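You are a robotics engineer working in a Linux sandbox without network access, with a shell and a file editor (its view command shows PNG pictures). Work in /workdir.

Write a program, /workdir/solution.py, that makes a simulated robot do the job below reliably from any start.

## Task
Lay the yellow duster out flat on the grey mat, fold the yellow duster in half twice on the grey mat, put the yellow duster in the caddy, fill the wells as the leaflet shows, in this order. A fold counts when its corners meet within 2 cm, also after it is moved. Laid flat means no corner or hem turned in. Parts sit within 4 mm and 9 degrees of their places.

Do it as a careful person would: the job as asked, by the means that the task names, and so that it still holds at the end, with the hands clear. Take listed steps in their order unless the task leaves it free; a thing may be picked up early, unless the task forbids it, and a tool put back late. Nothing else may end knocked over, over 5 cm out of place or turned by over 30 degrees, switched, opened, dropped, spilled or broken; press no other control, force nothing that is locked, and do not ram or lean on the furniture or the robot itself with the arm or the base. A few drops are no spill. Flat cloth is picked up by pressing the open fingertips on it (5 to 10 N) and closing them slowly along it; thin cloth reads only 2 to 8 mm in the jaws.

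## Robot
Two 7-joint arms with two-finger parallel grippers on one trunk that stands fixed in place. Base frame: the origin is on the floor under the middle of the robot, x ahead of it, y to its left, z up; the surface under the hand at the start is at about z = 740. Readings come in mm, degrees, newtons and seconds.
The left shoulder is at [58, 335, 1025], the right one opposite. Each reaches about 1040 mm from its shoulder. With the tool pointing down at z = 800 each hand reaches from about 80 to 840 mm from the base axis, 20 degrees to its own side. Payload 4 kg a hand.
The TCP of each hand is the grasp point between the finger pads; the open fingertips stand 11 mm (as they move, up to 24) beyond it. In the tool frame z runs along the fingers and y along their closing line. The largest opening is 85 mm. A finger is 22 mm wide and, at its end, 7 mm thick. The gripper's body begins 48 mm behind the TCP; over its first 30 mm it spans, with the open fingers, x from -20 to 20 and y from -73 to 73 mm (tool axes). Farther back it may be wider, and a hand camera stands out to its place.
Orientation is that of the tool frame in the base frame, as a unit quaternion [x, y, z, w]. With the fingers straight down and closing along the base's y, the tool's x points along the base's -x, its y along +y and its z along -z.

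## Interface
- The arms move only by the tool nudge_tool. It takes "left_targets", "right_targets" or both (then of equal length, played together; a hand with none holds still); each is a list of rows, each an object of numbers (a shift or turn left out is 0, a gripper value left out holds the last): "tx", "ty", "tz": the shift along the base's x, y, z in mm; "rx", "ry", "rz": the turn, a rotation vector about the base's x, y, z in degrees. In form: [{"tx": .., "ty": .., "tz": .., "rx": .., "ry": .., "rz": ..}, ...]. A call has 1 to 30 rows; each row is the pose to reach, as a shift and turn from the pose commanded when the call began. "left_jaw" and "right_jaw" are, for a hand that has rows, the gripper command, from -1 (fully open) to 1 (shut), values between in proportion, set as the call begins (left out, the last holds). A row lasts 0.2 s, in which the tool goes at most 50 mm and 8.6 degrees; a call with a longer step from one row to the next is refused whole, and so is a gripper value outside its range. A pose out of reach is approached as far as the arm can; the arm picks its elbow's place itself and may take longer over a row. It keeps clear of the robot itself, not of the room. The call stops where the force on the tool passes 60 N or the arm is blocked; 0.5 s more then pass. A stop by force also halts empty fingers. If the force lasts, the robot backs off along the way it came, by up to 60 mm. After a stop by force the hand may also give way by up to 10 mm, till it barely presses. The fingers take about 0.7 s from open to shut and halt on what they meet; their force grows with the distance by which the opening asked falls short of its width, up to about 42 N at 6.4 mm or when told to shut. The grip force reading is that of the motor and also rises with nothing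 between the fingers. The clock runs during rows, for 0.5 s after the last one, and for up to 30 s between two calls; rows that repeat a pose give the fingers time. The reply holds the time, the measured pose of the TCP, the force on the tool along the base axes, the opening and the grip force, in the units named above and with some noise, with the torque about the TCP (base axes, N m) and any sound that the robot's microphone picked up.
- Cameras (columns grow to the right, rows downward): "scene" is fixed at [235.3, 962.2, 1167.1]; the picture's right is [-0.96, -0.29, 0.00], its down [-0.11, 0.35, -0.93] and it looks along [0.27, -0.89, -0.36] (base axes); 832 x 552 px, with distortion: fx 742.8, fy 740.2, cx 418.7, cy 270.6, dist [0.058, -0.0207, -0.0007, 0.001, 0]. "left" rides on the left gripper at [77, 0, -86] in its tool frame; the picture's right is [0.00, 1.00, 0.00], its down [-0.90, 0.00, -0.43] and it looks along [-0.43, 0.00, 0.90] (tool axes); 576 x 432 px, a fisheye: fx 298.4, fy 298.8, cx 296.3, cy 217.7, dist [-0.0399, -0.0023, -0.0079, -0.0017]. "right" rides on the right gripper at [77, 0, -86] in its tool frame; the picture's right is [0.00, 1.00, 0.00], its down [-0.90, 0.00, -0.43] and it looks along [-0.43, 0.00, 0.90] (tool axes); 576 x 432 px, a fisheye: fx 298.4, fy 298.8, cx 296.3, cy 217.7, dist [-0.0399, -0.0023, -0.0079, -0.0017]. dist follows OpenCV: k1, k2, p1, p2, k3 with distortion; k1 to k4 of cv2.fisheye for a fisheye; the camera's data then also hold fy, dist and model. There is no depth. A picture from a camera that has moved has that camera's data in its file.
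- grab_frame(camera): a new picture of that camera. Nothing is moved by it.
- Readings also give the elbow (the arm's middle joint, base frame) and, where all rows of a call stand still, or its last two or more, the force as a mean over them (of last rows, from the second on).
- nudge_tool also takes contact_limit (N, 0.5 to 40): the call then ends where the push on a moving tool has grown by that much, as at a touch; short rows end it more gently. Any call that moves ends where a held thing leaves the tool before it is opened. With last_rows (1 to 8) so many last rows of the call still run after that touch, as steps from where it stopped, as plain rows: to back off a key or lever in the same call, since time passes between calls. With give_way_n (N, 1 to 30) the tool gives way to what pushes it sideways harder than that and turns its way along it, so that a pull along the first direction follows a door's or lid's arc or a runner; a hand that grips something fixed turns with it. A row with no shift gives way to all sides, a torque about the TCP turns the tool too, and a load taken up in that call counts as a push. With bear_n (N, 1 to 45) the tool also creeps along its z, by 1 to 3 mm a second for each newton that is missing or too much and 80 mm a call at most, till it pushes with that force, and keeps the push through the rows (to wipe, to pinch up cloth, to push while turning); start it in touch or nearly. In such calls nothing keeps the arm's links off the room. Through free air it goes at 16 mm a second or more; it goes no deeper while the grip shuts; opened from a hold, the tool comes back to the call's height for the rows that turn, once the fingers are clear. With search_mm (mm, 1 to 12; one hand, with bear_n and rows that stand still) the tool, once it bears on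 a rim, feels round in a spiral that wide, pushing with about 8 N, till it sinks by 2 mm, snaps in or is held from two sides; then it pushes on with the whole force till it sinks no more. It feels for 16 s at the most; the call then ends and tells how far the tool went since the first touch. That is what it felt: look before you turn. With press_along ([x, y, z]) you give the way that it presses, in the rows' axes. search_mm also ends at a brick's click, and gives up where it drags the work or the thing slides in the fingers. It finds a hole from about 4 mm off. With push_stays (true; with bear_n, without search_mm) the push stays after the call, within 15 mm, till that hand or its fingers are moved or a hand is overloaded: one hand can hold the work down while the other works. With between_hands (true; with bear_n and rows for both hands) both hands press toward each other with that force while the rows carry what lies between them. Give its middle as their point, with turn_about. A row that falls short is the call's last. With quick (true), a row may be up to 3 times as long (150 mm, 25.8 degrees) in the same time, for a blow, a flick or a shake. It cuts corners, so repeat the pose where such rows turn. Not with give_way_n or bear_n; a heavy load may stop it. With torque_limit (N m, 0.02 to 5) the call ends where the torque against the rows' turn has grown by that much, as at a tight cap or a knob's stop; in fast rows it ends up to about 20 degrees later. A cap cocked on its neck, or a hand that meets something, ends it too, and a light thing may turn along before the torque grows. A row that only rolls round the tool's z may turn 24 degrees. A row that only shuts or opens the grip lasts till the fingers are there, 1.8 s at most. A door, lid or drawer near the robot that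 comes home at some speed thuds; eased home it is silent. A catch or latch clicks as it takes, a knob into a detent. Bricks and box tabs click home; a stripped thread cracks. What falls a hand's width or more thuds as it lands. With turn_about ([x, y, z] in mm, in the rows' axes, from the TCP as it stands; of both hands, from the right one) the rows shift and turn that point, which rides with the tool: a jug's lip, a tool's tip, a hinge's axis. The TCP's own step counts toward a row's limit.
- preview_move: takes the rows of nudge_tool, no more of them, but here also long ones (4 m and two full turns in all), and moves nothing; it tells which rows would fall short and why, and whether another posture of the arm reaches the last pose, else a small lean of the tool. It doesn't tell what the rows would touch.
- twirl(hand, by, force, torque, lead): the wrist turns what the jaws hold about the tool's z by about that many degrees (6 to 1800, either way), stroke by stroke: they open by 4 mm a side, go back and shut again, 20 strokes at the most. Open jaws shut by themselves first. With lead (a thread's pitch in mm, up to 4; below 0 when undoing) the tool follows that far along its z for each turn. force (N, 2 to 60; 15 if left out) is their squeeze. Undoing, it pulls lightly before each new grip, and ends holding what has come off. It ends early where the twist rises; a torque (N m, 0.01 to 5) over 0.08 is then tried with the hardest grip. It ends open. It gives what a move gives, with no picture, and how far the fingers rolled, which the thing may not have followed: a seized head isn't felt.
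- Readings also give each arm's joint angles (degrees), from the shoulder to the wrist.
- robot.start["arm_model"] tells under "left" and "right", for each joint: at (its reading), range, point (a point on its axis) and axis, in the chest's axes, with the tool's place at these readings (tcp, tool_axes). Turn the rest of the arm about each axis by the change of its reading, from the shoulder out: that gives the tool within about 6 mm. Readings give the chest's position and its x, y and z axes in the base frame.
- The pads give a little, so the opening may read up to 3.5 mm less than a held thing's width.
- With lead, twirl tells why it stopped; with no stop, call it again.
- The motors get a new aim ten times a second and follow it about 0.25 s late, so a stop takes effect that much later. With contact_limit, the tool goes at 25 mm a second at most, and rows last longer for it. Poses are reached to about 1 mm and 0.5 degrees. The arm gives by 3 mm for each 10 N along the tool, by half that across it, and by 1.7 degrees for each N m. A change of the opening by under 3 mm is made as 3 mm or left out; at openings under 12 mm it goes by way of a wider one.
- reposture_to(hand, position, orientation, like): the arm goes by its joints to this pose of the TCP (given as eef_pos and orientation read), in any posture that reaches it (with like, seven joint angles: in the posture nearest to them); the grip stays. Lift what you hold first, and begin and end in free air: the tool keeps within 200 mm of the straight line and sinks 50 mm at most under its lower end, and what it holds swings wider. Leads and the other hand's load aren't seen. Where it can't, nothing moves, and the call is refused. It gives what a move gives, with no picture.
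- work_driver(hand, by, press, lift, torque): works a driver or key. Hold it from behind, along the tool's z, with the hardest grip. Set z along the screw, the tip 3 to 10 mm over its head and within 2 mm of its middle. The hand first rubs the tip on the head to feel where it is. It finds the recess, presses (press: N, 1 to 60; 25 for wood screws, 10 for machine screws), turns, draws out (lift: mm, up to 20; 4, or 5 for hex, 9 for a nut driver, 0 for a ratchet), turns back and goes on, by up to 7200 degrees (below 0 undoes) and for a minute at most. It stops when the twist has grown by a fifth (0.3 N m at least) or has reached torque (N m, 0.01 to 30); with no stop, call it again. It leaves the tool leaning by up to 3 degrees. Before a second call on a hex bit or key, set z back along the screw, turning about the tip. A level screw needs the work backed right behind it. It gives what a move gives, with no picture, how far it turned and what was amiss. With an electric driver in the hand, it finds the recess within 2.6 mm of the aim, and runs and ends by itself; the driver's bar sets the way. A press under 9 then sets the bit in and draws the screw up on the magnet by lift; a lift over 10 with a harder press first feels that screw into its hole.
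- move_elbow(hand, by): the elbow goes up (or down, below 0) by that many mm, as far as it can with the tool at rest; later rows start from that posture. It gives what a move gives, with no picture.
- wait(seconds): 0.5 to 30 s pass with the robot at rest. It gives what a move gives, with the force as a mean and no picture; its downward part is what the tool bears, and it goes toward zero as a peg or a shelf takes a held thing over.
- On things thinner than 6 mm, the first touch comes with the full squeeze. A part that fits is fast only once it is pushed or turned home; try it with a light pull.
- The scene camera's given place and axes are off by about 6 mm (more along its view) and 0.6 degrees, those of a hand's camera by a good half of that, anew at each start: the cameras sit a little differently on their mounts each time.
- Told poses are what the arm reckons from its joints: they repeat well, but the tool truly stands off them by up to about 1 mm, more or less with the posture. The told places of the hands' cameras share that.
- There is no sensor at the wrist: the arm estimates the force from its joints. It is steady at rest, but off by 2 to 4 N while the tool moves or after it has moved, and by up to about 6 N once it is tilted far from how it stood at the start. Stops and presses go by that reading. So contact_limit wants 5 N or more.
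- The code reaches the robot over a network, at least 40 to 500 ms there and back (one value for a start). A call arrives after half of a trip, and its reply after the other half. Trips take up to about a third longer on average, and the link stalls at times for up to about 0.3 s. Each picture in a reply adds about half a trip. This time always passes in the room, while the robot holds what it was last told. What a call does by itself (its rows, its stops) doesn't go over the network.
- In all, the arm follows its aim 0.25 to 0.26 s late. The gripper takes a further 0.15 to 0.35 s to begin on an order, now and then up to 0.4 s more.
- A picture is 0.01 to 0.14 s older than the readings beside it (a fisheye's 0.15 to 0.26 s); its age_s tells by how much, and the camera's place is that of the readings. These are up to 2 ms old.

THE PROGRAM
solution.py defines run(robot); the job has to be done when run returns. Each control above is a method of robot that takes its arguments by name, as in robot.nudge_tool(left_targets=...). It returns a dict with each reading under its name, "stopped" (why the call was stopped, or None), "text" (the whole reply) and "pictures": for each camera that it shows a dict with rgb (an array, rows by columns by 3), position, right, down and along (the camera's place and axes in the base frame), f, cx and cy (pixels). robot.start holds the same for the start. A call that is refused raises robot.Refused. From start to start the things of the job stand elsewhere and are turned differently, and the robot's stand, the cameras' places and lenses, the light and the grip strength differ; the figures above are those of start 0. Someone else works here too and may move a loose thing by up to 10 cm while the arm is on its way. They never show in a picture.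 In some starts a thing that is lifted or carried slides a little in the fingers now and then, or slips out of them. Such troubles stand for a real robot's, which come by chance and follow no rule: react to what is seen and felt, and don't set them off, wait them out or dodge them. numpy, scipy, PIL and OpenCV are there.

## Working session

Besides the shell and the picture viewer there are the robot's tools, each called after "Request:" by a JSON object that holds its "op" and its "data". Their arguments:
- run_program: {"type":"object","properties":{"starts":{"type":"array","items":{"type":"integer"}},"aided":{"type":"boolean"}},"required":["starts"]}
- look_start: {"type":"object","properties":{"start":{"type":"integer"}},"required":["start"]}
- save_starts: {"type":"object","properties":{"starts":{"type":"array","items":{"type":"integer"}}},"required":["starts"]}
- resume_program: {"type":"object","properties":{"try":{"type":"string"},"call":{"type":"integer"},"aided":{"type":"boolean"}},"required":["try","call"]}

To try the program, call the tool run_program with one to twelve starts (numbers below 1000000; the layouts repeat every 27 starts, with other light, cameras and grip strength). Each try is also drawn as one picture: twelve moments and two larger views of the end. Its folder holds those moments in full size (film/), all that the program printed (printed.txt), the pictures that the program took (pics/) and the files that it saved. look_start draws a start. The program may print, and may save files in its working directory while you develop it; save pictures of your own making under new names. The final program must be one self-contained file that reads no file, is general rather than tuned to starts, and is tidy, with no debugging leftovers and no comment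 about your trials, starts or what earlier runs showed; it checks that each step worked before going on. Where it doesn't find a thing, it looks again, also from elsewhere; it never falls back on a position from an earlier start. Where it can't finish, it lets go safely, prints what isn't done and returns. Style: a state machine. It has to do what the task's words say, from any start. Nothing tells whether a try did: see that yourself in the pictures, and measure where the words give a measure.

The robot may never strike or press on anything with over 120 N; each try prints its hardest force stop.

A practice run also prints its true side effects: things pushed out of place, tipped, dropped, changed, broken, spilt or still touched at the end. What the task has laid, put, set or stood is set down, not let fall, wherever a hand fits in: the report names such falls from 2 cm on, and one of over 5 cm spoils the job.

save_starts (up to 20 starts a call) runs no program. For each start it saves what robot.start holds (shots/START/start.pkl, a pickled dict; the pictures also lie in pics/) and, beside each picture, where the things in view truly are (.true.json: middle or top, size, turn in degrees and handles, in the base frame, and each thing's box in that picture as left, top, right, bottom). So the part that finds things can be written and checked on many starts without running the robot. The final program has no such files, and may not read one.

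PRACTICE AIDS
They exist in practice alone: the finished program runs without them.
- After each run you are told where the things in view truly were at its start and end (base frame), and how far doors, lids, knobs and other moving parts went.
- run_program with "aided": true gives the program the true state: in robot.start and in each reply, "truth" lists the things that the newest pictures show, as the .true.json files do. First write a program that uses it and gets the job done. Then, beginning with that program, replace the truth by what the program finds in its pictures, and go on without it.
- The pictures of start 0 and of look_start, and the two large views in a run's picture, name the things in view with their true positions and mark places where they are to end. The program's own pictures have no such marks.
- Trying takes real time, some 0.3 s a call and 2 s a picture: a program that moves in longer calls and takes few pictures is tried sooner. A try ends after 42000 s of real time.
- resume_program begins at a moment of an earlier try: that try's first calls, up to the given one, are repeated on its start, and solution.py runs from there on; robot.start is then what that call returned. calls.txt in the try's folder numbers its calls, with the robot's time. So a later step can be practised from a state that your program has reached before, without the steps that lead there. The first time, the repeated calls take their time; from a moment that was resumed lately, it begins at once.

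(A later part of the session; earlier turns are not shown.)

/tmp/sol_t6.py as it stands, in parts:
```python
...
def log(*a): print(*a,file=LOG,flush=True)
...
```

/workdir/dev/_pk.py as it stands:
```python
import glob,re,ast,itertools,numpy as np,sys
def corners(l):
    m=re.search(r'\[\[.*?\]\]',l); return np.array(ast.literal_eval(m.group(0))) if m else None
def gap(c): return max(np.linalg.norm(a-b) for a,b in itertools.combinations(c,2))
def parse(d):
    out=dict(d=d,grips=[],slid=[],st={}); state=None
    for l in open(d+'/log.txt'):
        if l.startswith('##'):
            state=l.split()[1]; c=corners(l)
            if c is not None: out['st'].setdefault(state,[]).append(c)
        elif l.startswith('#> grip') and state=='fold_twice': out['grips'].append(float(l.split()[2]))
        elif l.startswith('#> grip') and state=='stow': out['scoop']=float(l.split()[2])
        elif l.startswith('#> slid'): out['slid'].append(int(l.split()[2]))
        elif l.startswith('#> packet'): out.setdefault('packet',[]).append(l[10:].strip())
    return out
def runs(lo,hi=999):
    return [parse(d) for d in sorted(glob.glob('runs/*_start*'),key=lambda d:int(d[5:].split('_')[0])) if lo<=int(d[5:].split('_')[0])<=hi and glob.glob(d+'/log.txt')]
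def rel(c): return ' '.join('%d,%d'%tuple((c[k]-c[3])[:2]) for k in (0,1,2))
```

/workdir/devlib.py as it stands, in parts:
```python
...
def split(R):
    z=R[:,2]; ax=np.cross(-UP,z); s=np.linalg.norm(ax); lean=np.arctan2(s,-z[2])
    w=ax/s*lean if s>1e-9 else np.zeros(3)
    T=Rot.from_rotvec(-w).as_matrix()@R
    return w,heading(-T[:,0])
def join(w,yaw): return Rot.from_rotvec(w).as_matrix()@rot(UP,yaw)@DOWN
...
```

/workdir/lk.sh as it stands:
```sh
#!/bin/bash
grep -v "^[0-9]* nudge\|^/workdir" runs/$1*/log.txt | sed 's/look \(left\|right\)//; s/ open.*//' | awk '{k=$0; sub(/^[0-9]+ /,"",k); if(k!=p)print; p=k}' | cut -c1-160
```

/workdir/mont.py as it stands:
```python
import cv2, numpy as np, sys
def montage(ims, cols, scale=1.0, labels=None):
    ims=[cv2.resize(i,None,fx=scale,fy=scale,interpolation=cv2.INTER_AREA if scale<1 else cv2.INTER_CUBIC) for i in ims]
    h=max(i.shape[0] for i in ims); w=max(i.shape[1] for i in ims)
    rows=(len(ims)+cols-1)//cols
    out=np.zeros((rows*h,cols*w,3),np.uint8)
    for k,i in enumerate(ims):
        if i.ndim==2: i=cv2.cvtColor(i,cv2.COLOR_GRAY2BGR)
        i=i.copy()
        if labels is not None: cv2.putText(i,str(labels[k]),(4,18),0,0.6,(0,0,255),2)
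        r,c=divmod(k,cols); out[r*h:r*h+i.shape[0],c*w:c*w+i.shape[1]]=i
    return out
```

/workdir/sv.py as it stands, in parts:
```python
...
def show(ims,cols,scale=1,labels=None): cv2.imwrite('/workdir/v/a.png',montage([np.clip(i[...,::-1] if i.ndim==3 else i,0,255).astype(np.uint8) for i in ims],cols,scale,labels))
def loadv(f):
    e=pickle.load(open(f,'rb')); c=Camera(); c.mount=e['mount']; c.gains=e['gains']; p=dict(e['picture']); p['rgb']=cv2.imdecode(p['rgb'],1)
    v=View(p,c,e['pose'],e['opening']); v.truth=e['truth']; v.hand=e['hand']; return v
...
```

```bash
cd /workdir; for s in 724 733; do echo == $s; awk '/## fold_once/{f=1} /## check_strip/{f=0} f' runs/125_start$s/log.txt | sed 's/ q\[[^]]*\]//g' | cut -c1-150; done; python - <<'E'
from sv import *
ims=[];lab=[]
for s,ks in ((724,(72,101,)),(733,(82,124))):
    fs=sorted(glob.glob(f'runs/125_start{s}/view*.pkl'))
    a=[f for f in fs if int(f[-8:-5])<={724:74,733:84}[s]][-1:]+[f for f in fs if {724:99,733:122}[s]<=int(f[-8:-5])<={724:110,733:133}[s]]
    a=a[:2]+a[-2:]
    for f in a: ims.append(loadv(f).raw); lab.append(f'{s} {f[-8:-4]}')
show(ims,4,0.75,lab)
E
```

```text
== 724
## fold_once 74 [[163, -146, 1], [153, 152, 1], [-146, 150, 6], [-137, -147, 1]] top 6 open 1.00
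75 nudge t155 l p[585, 12, 817] F[-2, 1, 1] w46.0 g0 r p[615, -252, 817] F[0, 1, 1] w45.6 g0  
76 nudge t156 l p[585, 12, 769] F[-1, 0, -1] w46.0 g0 r p[615, -253, 769] F[-1, 2, 0] w45.6 g0  
77 nudge t158 l p[585, 12, 767] F[-3, 2, 7] w46.8 g1 r p[615, -253, 767] F[-2, 1, 8] w46.0 g1  
78 nudge t159 l p[587, 11, 768] F[1, 0, 7] w38.9 g0 r p[614, -254, 768] F[-2, 1, 8] w41.5 g3  
79 nudge t161 l p[586, 11, 768] F[-1, 1, 8] w35.2 g1 r p[616, -253, 768] F[0, 1, 6] w37.2 g0  
80 nudge t163 l p[585, 11, 768] F[-2, 1, 6] w32.4 g2 r p[615, -253, 769] F[-2, 1, 8] w32.4 g3  
81 nudge t165 l p[586, 11, 769] F[-3, 1, 7] w28.8 g4 r p[616, -253, 770] F[0, 2, 6] w25.2 g0  
82 nudge t166 l p[585, 11, 769] F[-4, 0, 7] w22.3 g3 r p[615, -253, 770] F[-1, 1, 8] w22.1 g2  
83 nudge t168 l p[585, 10, 769] F[-5, 1, 8] w18.0 g3 r p[615, -253, 770] F[-1, 1, 7] w18.4 g3  
84 nudge t169 l p[584, 10, 770] F[-4, -1, 6] w13.2 g3 r p[614, -253, 770] F[-2, 0, 9] w12.8 g4  
85 nudge t175 l p[585, 10, 769] F[-3, 0, 7] w4.3 g4 r p[616, -252, 770] F[2, 2, 7] w2.9 g5  
86 nudge t176 l p[585, 10, 769] F[-1, -1, 3] w4.0 g3 r p[615, -252, 770] F[3, 3, 3] w2.4 g3  
87 nudge t177 l p[585, 12, 770] F[-2, 0, 0] w1.6 g20 r p[614, -253, 770] F[2, 3, 0] w2.4 g3  
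88 nudge t178 l p[585, 12, 772] F[-1, 1, 0] w1.6 g21 r p[614, -253, 773] F[1, 3, 0] w2.4 g3  
89 nudge t179 r p[614, -253, 773] F[1, 2, 0] w4.8 g0  
90 nudge t180 r p[614, -253, 773] F[1, 2, 0] w1.9 g21  
91 nudge t182 l p[584, 12, 798] F[1, 2, -2] w1.6 g21 r p[614, -253, 799] F[1, 2, 0] w1.9 g21  
#> lost [] 1.6 1.9
92 nudge t184 l p[652, 17, 945] F[0, 1, 1] w1.6 g21 r p[669, -249, 946] F[0, 2, 0] w1.9 g21  
93 nudge t185 l p[651, 18, 946] F[-1, 1, 1] w1.6 g20 r p[668, -250, 946] F[0, 2, -1] w1.9 g20  
94 nudge t186 l p[651, 20, 946] F[-1, 0, 2] w1.6 g21 r p[669, -251, 946] F[0, 3, -1] w1.9 g21  
95 nudge t187 l p[650, 20, 946] F[-1, -1, 1] w1.6 g21 r p[669, -253, 946] F[1, 4, -1] w1.9 g21  
96 nudge t193 l p[450, 8, 777] F[2, -3, 1] w1.6 g21 r p[468, -267, 776] F[2, 4, 0] w1.9 g20  
97 nudge t194 l p[440, 7, 776] F[2, -3, 1] w1.6 g20 r p[458, -267, 777] F[1, 3, 0] w1.9 g21  
98 nudge t195 l p[431, 9, 779] F[0, 2, 0] w21.6 g0 r p[450, -270, 780] F[1, 1, 0] w22.1 g0  
99 nudge t198 l p[400, 4, 848] F[-1, 1, -1] w21.6 g0 r p[418, -269, 848] F[0, 1, 0] w22.1 g0  
== 733
## fold_once 84 [[158, -156, 1], [150, 146, 3], [-152, 144, 4], [-145, -158, 1]] top 4 open 1.00
85 nudge t179 l p[638, 98, 816] F[0, -1, 1] w45.9 g0 r p[643, -173, 817] F[-1, 0, 1] w45.9 g0  
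86 nudge t181 l p[638, 99, 769] F[0, 0, -1] w45.9 g0 r p[642, -173, 769] F[-2, 0, 1] w45.9 g0  
87 nudge t182 l p[639, 99, 766] F[-3, 2, 8] w46.9 g2 r p[644, -172, 767] F[-3, -1, 6] w45.9 g0  
88 nudge t184 l p[639, 98, 767] F[-2, 1, 11] w40.8 g4 r p[645, -172, 768] F[-1, 1, 7] w41.1 g1  
89 nudge t185 l p[638, 98, 768] F[-1, 0, 7] w35.7 g3 r p[645, -172, 769] F[-3, 0, 8] w36.0 g2  
90 nudge t186 l p[639, 98, 768] F[-1, 0, 6] w32.0 g3 r p[645, -172, 769] F[-2, 0, 7] w31.3 g2  
91 nudge t188 l p[638, 98, 769] F[0, -1, 8] w27.2 g4 r p[644, -172, 769] F[-4, 0, 8] w25.5 g2  
92 nudge t190 l p[638, 98, 769] F[0, -2, 6] w21.1 g2 r p[644, -172, 769] F[-2, 1, 7] w21.8 g2  
93 nudge t191 l p[640, 98, 769] F[0, 0, 9] w17.3 g2 r p[645, -172, 770] F[-1, 1, 6] w16.7 g2  
94 nudge t192 l p[638, 98, 769] F[-2, 0, 8] w11.9 g2 r p[645, -172, 770] F[-2, 1, 8] w12.9 g3  
95 nudge t198 l p[639, 98, 769] F[0, 1, 8] w2.7 g3 r p[644, -172, 770] F[-3, 0, 7] w0.0 g2  
96 nudge t199 l p[639, 98, 769] F[2, 0, 4] w2.4 g3 r p[644, -172, 770] F[-2, 0, 3] w0.0 g0  
97 nudge t200 l p[638, 99, 769] F[0, -1, -1] w2.0 g26 r p[643, -172, 772] F[-3, 1, 1] w0.0 g0 stopped in row 1 (right hand): the held thing left the t
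98 nudge t201 l p[638, 99, 773] F[-3, 0, -1] w2.0 g25  
99 nudge t202 r p[643, -172, 772] F[-3, 1, 1] w6.1 g0  
100 nudge t204 r p[643, -172, 772] F[-3, 1, 1] w0.0 g21  
101 nudge t205 l p[638, 98, 797] F[2, -1, -1] w2.0 g26 r p[642, -173, 796] F[-3, 1, 0] w0.0 g20  
#> lost ['right'] 2.0 0.0
102 nudge t206 l p[638, 99, 775] F[0, -2, -1] w2.0 g26 r p[643, -172, 796] F[-2, 1, 0] w45.9 g0  
103 nudge t207 r p[642, -166, 769] F[-2, 0, 2] w45.9 g0  
104 nudge t208 r p[643, -166, 767] F[-2, -1, 5] w45.9 g0  
105 nudge t209 r p[643, -166, 768] F[-3, -1, 7] w40.1 g2  
106 nudge t211 r p[644, -166, 769] F[-2, -1, 8] w36.0 g3  
107 nudge t212 r p[643, -166, 769] F[-2, -1, 8] w30.9 g2  
108 nudge t213 r p[644, -166, 769] F[-2, 0, 8] w26.9 g2  
109 nudge t214 r p[643, -166, 769] F[-2, -1, 7] w21.8 g2  
110 nudge t215 r p[643, -166, 770] F[-2, -1, 7] w17.3 g2  
111 nudge t216 r p[644, -166, 770] F[-1, -1, 7] w11.9 g2  
112 nudge t219 r p[646, -166, 772] F[1, 0, 7] w2.4 g26  
113 nudge t220 r p[644, -166, 772] F[0, 1, 4] w2.0 g26  
114 nudge t221 r p[643, -166, 774] F[-1, 0, 2] w2.0 g26  
115 nudge t222 l p[638, 98, 801] F[1, 0, -1] w2.0 g26 r p[642, -167, 799] F[-1, 1, 1] w2.0 g26  
#> lost [] 2.0 2.0
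116 nudge t224 l p[692, 98, 946] F[1, -3, 0] w2.0 g26 r p[694, -171, 947] F[-2, 3, 1] w2.0 g26  
117 nudge t225 l p[692, 98, 946] F[1, -4, 0] w2.0 g26 r p[693, -172, 945] F[-2, 4, 1] w2.0 g26  
118 nudge t232 l p[493, 98, 778] F[0, -7, 0] w2.0 g26 r p[493, -173, 777] F[-1, 8, 2] w2.0 g26  
119 nudge t233 l p[482, 98, 778] F[-1, -7, 0] w2.0 g26 r p[482, -173, 777] F[-1, 8, 2] w2.0 g26  
120 nudge t234 l p[472, 106, 777] F[1, -2, -2] w22.1 g0 r p[473, -180, 778] F[-2, 0, 1] w22.1 g0  
121 nudge t235 l p[473, 99, 779] F[0, -1, 1] w22.1 g0 r p[474, -174, 779] F[-2, 0, 1] w22.1 g0  
122 nudge t238 l p[442, 99, 848] F[-1, 2, 1] w22.1 g0 r p[442, -174, 849] F[-2, 0, 1] w22.1 g0  
```

View /workdir/v/a.png

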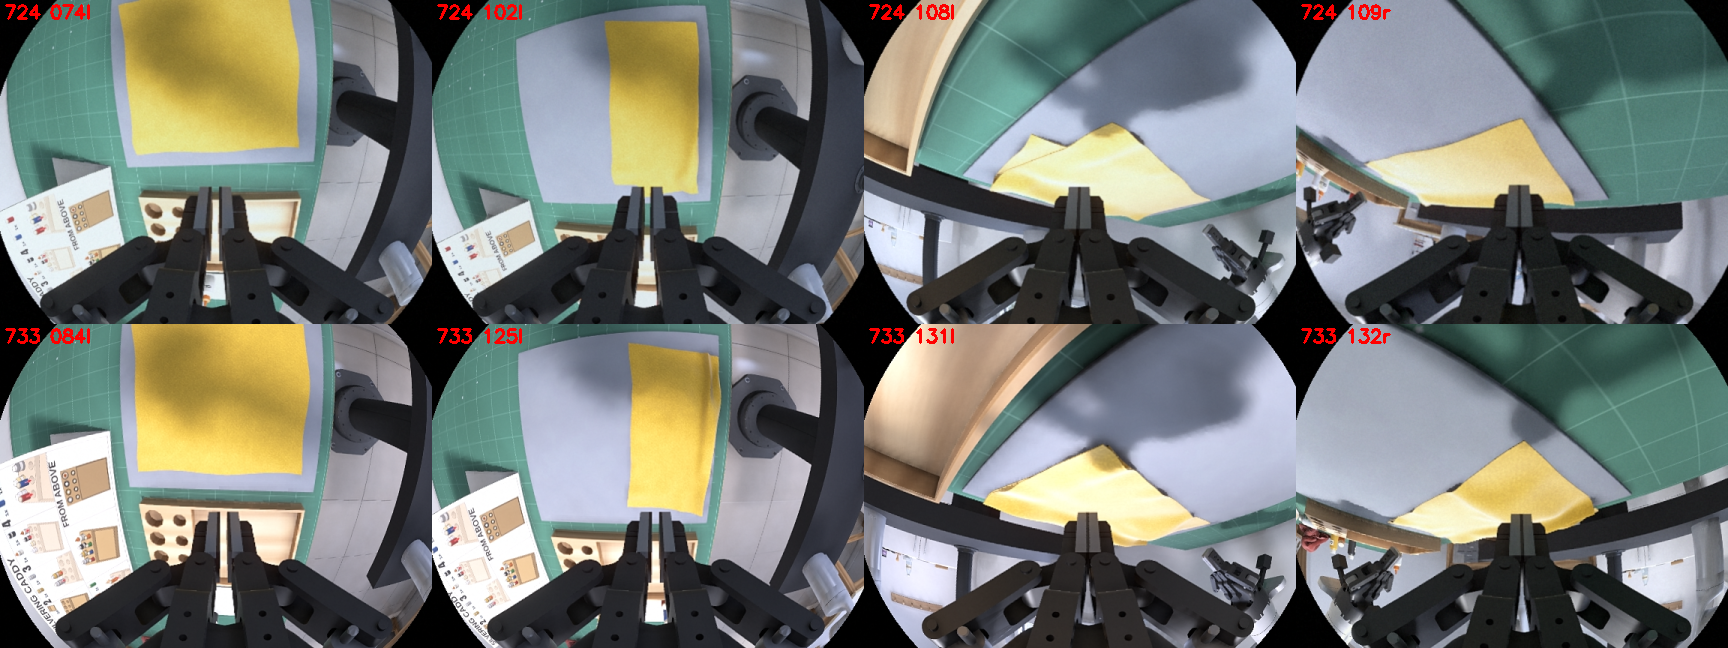

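```bash
cd /workdir; python - <<'E'
exec(open('dev/_pk.py').read())
A=[]
for r in runs(90):
    s=r['st']
    if 'check_strip' not in s or 'fold_once' not in s: continue
    c=s['check_strip'][0]; L=open(r['d']+'/log.txt').read(); lost=re.findall(r'#> lost (.*)',L)
    A.append([*(c[1]-c[2])[:2],*(c[0]-c[3])[:2]])
    if max(abs(A[-1][0]-4),abs(A[-1][2]-6))>8 or len(lost)>1: print(r['d'][5:],np.array(A[-1]),lost)
A=np.array(A); print(len(A),np.median(A,0),np.percentile(A,[5,25,75,95],axis=0))
E
awk '/## fold_once/{f=1} /## check_strip/{f=0} f' runs/125_start731/log.txt | sed 's/ q\[[^]]*\]//g' | cut -c1-150 | head -18
```

```text
## fold_once 70 [[164, -149, 1], [150, 151, 3], [-150, 146, 4], [-138, -154, 1]] top 4 open 1.00
71 nudge t190 l p[544, 25, 816] F[-2, 1, -1] w46.0 g0 r p[562, -243, 817] F[0, 1, -1] w46.0 g0  
72 nudge t192 l p[544, 24, 769] F[-2, 4, 2] w46.0 g0 r p[563, -243, 769] F[2, 1, 1] w46.0 g0  
73 nudge t194 l p[544, 25, 767] F[-3, 5, 7] w46.4 g0 r p[563, -243, 766] F[0, 1, 7] w46.4 g1  
74 nudge t196 l p[544, 24, 768] F[-3, 4, 7] w41.2 g2 r p[562, -243, 767] F[0, 0, 7] w41.2 g3  
75 nudge t197 l p[544, 24, 769] F[-4, 4, 7] w36.0 g2 r p[563, -243, 768] F[0, 0, 8] w36.8 g3  
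76 nudge t199 l p[544, 24, 769] F[-4, 4, 8] w32.0 g3 r p[562, -243, 768] F[-1, 0, 8] w32.0 g4  
77 nudge t201 l p[545, 24, 769] F[-4, 3, 7] w26.8 g2 r p[562, -242, 769] F[0, 1, 6] w26.8 g3  
78 nudge t202 l p[544, 24, 770] F[-4, 3, 7] w22.8 g2 r p[562, -242, 769] F[0, 1, 6] w22.4 g2  
79 nudge t204 l p[545, 24, 770] F[-4, 2, 7] w17.6 g2 r p[562, -242, 769] F[-2, 1, 7] w17.2 g2  
80 nudge t206 l p[545, 24, 770] F[-3, 2, 7] w12.4 g2 r p[562, -242, 769] F[-1, 0, 7] w13.2 g3  
81 nudge t210 l p[546, 23, 770] F[-3, 2, 7] w2.0 g31 r p[562, -242, 769] F[-3, 2, 6] w2.0 g31  
82 nudge t211 l p[545, 24, 770] F[-2, 1, 3] w2.0 g31 r p[562, -243, 769] F[-2, 2, 2] w2.0 g30  
83 nudge t212 l p[544, 24, 771] F[-2, 0, 0] w2.0 g31 r p[562, -243, 771] F[1, 3, 0] w2.0 g31  
84 nudge t213 l p[544, 24, 774] F[-2, 0, 0] w2.0 g31  
85 nudge t215 l p[544, 25, 800] F[-2, 1, -1] w2.0 g30 r p[562, -242, 797] F[0, 2, -2] w2.0 g30  
#> lost [] 2.0 2.0
86 nudge t218 l p[623, 26, 945] F[-4, 1, 1] w2.0 g31 r p[629, -242, 946] F[1, 2, -1] w2.0 g31  Traceback (most recent call last):
  File "<stdin>", line 3, in <module>
  File "<string>", line 17, in runs
  File "<string>", line 11, in parse
ValueError: could not convert string to float: '[-141.5'
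```

```bash
cd /workdir; python - <<'E'
exec(open('dev/_pk.py').read())
A=[]
for d in sorted(glob.glob('runs/*_start*')):
    if int(d[5:8])<70 or not glob.glob(d+'/log.txt'): continue
    L=open(d+'/log.txt').read()
    if '## fold_once' not in L or '## check_strip' not in L: continue
    c=corners(L[L.index('## check_strip'):].split('\n')[0])
    if c is None: continue
    seg=L[L.index('## fold_once'):L.index('## check_strip')]
    lost=re.findall(r'#> lost (.*)',seg)
    A.append([*(c[1]-c[2])[:2],*(c[0]-c[3])[:2]])
    if max(abs(A[-1][0]-4),abs(A[-1][2]-6))>9 or len(lost)>1: print(d[5:],int(d.split('start')[1])%27,np.array(A[-1]),lost,re.findall(r' l p\[(\d+)',seg)[0])
A=np.array(A); print(len(A),np.median(A,0),np.percentile(A,[5,25,75,95],axis=0))
E
```

```text
075_start81 0 [-13 -16  -4 -15] [] 546
075_start85 4 [-17 -12  -3 -12] [] 637
076_start109 1 [-26 -30  10 -31] [] 452
076_start117 9 [-2 -6 -9 -8] [] 587
076_start119 11 [-13 -20  -6 -21] [] 589
076_start121 13 [-36 -20  -2 -21] [] 602
078_start192 3 [ 15  -4  12 -17] [] 492
078_start193 4 [ 18  -9  21 -16] [] 634
078_start196 7 [ 16  -8  13 -11] [] 486
078_start197 8 [ 27  -4  15 -12] [] 635
080_start208 19 [  3 -23 -27 -21] [] 557
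080_start209 20 [  0 -28 -22 -38] [] 552
080_start210 21 [  4 -22 -23 -27] [] 600
080_start211 22 [  0 -21 -18 -23] [] 592
080_start212 23 [-24  -6 -22 -15] [] 452
080_start213 24 [  1 -20 -25 -24] [] 506
080_start214 25 [  3 -21 -25 -28] [] 558
082_start267 24 [  8 -17  -6 -17] [] 497
083_start272 2 [ 16 -16   4 -19] ['[] 2.0 2.0'] 542
083_start273 3 [ 19 -15   4 -20] ['[] 2.0 2.0'] 495
083_start279 9 [ -6 -28   3 -23] ['[] 1.6 2.0'] 590
088_start351 0 [21 -7  3 -7] ['[] 1.6 2.0'] 549
088_start359 8 [ -2 -23 -21 -24] ['[] 2.0 2.0'] 635
090_start370 19 [ 6 -6 17 -8] ['[] 1.9 1.9'] 548
090_start373 22 [  9 -20  20 -24] ['[] 1.7 2.0'] 586
097_start376 25 [ 17 -12   7 -14] ['[] 2.0 2.0'] 547
097_start378 0 [ 24 -13   2 -13] ['[] 1.5 1.9'] 545
097_start385 7 [ -2 -22 -25 -20] ['[] 1.9 1.9'] 488
102_start396 18 [  4 -19 -15 -21] ['[] 2.0 1.5'] 533
102_start398 20 [ 3 -5 16 -9] ['[] 2.0 2.0'] 546
103_start399 21 [ 32 -25   5 -34] ["['left'] 0.0 2.1", '[] 2.1 2.1'] 590
103_start402 24 [ 22 -17   4 -16] ['[] 1.6 1.9'] 500
103_start404 26 [ 18 -19   1 -16] ['[] 2.0 2.0'] 547
103_start408 3 [ 29 -20   7 -22] ['[] 1.8 2.1'] 495
103_start410 5 [ 24 -18   2 -18] ['[] 2.0 2.0'] 534
107_start411 6 [ -2 -24 -26 -27] ['[] 1.9 1.9'] 534
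107_start433 1 [ 15 -19   4 -21] ['[] 2.0 2.0'] 452
107_start435 3 [ 20 -20   9 -20] ['[] 2.1 2.1'] 493
114_start418 13 [ 27 -19   5 -18] ['[] 2.0 2.0'] 603
115_start446 14 [ 23 -18  -1 -20] ["['left'] 0.0 2.1", '[] 2.1 2.1'] 636
121_start704 2 [  7  -9  16 -20] ['[] 1.5 1.9'] 542
125_start724 22 [ 48 -30   9 -31] ['[] 1.6 1.9'] 585
125_start733 4 [  2   8  53 -42] ["['right'] 2.0 0.0", '[] 2.0 2.0'] 638
180 [  4.  -7.   4. -13.] [[ -4.   -23.   -18.15 -24.  ]
 [  2.   -11.     3.   -16.  ]
 [  7.    -4.     7.    -9.  ]
 [ 21.05   0.    13.    -6.  ]]
```

```bash
cd /workdir; cat dev/_so.py; python - <<'E'
exec(open('dev/_pk.py').read())
for d in '103_start399 103_start402 103_start404 103_start408 103_start410 107_start411 107_start433 107_start435 114_start418 115_start446 121_start704 121_start706 102_start396'.split():
    L=open('runs/'+d+'/log.txt').read(); o=[]
    for seg in L.split('\n## ')[1:]:
        if seg.startswith(('check_strip','fold_twice')):
            c=corners(seg.split('\n')[0]); m=re.search('#> strip (.*)',seg)
            o.append('L%d,%d R%d,%d [%s]'%(*(c[1]-c[2])[:2],*(c[0]-c[3])[:2],m[1] if m else ''))
    print(d,' > '.join(o[:-1]))
E
```

```text
from sv import *
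import re
def offsets(runs):
    for d in sorted(sum([glob.glob(f'runs/{r}_*') for r in runs],[])):
        try: L=open(d+'/log.txt').read()
        except: continue
        for i,seg in enumerate([s for s in L.split('\n## ') if s.startswith('check_strip')]):
            m=re.search(r'#> strip (\S+) (\S+) (\S+)',seg)
            if not m: continue
            C=np.array(eval(re.search(r'\[\[.*?\]\]',seg).group(0)))
            yield d,i,seg,[int(x) for x in m.groups()],C
103_start399 L32,-25 R5,-34 [28 -26 6] > L-6,-5 R0,-11 [0 -9 1] > L-6,-7 R-6,-14 [0 -10 -1]
103_start402 L22,-17 R4,-16 [22 -17 6] > L-4,-9 R-5,-5 [0 -10 -3]
103_start404 L18,-19 R1,-16 [17 -19 2] > L-3,-7 R-1,-2 [1 -9 -1]
103_start408 L29,-20 R7,-22 [28 -19 6] > L-3,-10 R-2,-6 [0 -12 0] > L-6,-7 R-4,-7 [0 -9 -2] > L-6,-7 R-4,-7 [] > L-16,-2 R1,-2 [4 0 2] > L-6,-12 R-8,-14 [0 -12 0] > L-4,-12 R-13,-14 [1 -12 -1]
103_start410 L24,-18 R2,-18 [0 -1 2] > L24,-27 R-6,-27 [22 -27 -5] > L-4,-4 R-1,-4 [0 -8 -2]
107_start411 L-2,-24 R-26,-27 [2 -24 -24] > L-8,-9 R-2,-10 [4 0 -2] > L-5,-17 R-8,-18 [1 -17 -1] > L-7,-11 R-12,-13 [1 -10 -3]
107_start433 L15,-19 R4,-21 [16 -17 6] > L-1,-14 R-3,-14 [1 -14 -2]
107_start435 L20,-20 R9,-20 [20 -22 6] > L-2,-9 R1,-7 [0 -12 1] > L-4,-9 R-3,-6 [0 -10 -3] > L-4,-9 R-3,-6 [] > L-15,-177 R12,6 [] > L-15,-177 R12,6 [] > L-15,-177 R12,6 [] > L-15,-177 R12,6 []
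114_start418 L27,-19 R5,-18 [26 -20 6] > L-5,-4 R-4,-3 [0 -7 -3]
115_start446 L23,-18 R-1,-20 [0 -1 1]
121_start704 L7,-9 R16,-20 [2 -15 -2] > L-28,7 R28,5 [4 0 6] > L-38,12 R26,7 [4 0 6] > L-42,8 R16,5 [4 0 3] > L-42,8 R16,5 [] > L12,-165 R15,5 [] > L12,-165 R15,5 [] > L12,-165 R15,5 [] > L12,-165 R15,5 []
121_start706 L3,-2 R4,-11 [43 -1 6] > L-48,-2 R-5,-7 [4 0 -5] > L-53,-6 R-2,-9 [4 0 6] > L-58,-10 R-12,-16 [4 0 -8]
102_start396 L4,-19 R-15,-21 []
```

```bash
cd /workdir; awk '/## fold_twice/{f=1} /## smooth_packet/{f=0} f' runs/125_start704/log.txt | sed 's/ q\[[^]]*\]//g' | cut -c1-150;  awk '/## fold_twice/{f=1} /## smooth_packet/{f=0} f' runs/125_start731/log.txt | sed 's/ q\[[^]]*\]//g' | cut -c1-150 | tail -13; python - <<'E'
from sv import *
ims=[];lab=[]
for s in (704,731):
    L=open(f'runs/125_start{s}/log.txt').read(); import re
    a=int(re.search(r'## fold_twice (\d+)',L)[1])
    fs=[f for f in sorted(glob.glob(f'runs/125_start{s}/view*l.pkl')) if int(f[-8:-5])>a-8][:6]
    for f in [fs[0]]+fs[-4:-1]: ims.append(loadv(f).raw); lab.append(f'{s} {f[-8:-4]}')
show(ims,4,0.75,lab)
E
```

```text
## fold_twice 123 [[-6, -161, 2], [3, 140, 4], [1, 144, 1], [-10, -153, 1]] top 13 open 0.52
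124 nudge t247 l p[460, 32, 884] F[0, 1, 1] w50.5 g0  
125 nudge t252 r p[526, -219, 811] F[0, 0, 1] w0.0 g34  
126 nudge t252 r p[527, -220, 773] F[0, 0, 1] w0.0 g33  
127 nudge t254 r p[527, -220, 769] F[-1, 0, 5] w0.0 g33  
128 nudge t255 r p[527, -220, 769] F[-2, 0, 7] w0.0 g33  
129 nudge t257 l p[459, 12, 768] F[0, 1, -1] w50.5 g0  
130 nudge t258 l p[459, 12, 766] F[-2, 2, 8] w50.9 g2  
131 nudge t260 l p[460, 11, 767] F[-2, 6, 6] w41.4 g4  
132 nudge t261 l p[460, 10, 768] F[-2, 10, 9] w32.3 g4  
133 nudge t263 l p[460, 0, 769] F[0, -1, 1] w28.5 g0 stopped in row 2 (left hand): the held thing left the tool; the commanded pose is now the measure
134 nudge t265 l p[461, 0, 769] F[-2, 4, 7] w20.9 g2  
135 nudge t266 l p[461, -4, 769] F[-1, 5, 7] w11.8 g2  
136 nudge t273 l p[463, -9, 769] F[0, 3, 7] w4.6 g12  
137 nudge t274 l p[461, -11, 769] F[-1, 1, 2] w4.2 g12  
138 nudge t275 l p[461, -12, 772] F[-1, 1, 1] w4.2 g12  
139 nudge t276 l p[461, -12, 772] F[-1, 1, 1] w4.9 g2  
140 nudge t277 l p[461, -12, 772] F[-1, 1, 1] w3.4 g40  
141 look left [[-5, -161, 1], [-22, 132, 11], [-27, 136, 1], [-9, -154, 1]] top 22 open 0.46
#> grip 3.4 0.0
142 nudge t279 r p[527, -220, 796] F[0, 0, 0] w0.0 g33  
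143 nudge t281 r p[552, -460, 994] F[0, -1, 1] w0.0 g33  
144 nudge t288 l p[457, -210, 820] F[-1, 0, 0] w3.4 g41  
145 nudge t290 l p[457, -227, 798] F[0, 0, 0] w3.4 g41  
146 nudge t291 l p[457, -229, 798] F[-1, 0, 0] w44.8 g0  
147 nudge t294 l p[458, -282, 798] F[1, -1, -1] w44.8 g0  
148 nudge t296 l p[458, -279, 908] F[-1, 0, 0] w44.8 g0  
129 nudge t312 l p[463, -1, 769] F[-3, 8, 9] w12.4 g4  
130 nudge t314 l p[463, -7, 769] F[-2, 8, 8] w3.6 g31  
131 nudge t315 l p[462, -9, 770] F[-1, 4, 2] w3.6 g30  
132 nudge t316 l p[462, -10, 771] F[-2, 2, -1] w3.6 g31  
133 look left [[0, -159, 2], [-10, 134, 2], [-18, 144, 1], [2, -147, 2]] top 22 open 0.47
#> grip 3.6 0.0
134 nudge t319 r p[528, -216, 796] F[0, 1, -1] w0.0 g25  
135 nudge t322 r p[554, -460, 994] F[-1, 0, 0] w0.0 g24  
136 nudge t329 l p[466, -207, 820] F[-2, 3, 0] w3.6 g31  
137 nudge t331 l p[467, -222, 797] F[-3, 2, -1] w3.6 g31  
138 nudge t332 l p[467, -227, 799] F[-2, 2, 0] w43.6 g0  
139 nudge t335 l p[468, -278, 797] F[-1, 2, 0] w43.6 g0  
140 nudge t338 l p[468, -276, 909] F[-2, 0, -1] w43.6 g0  
```

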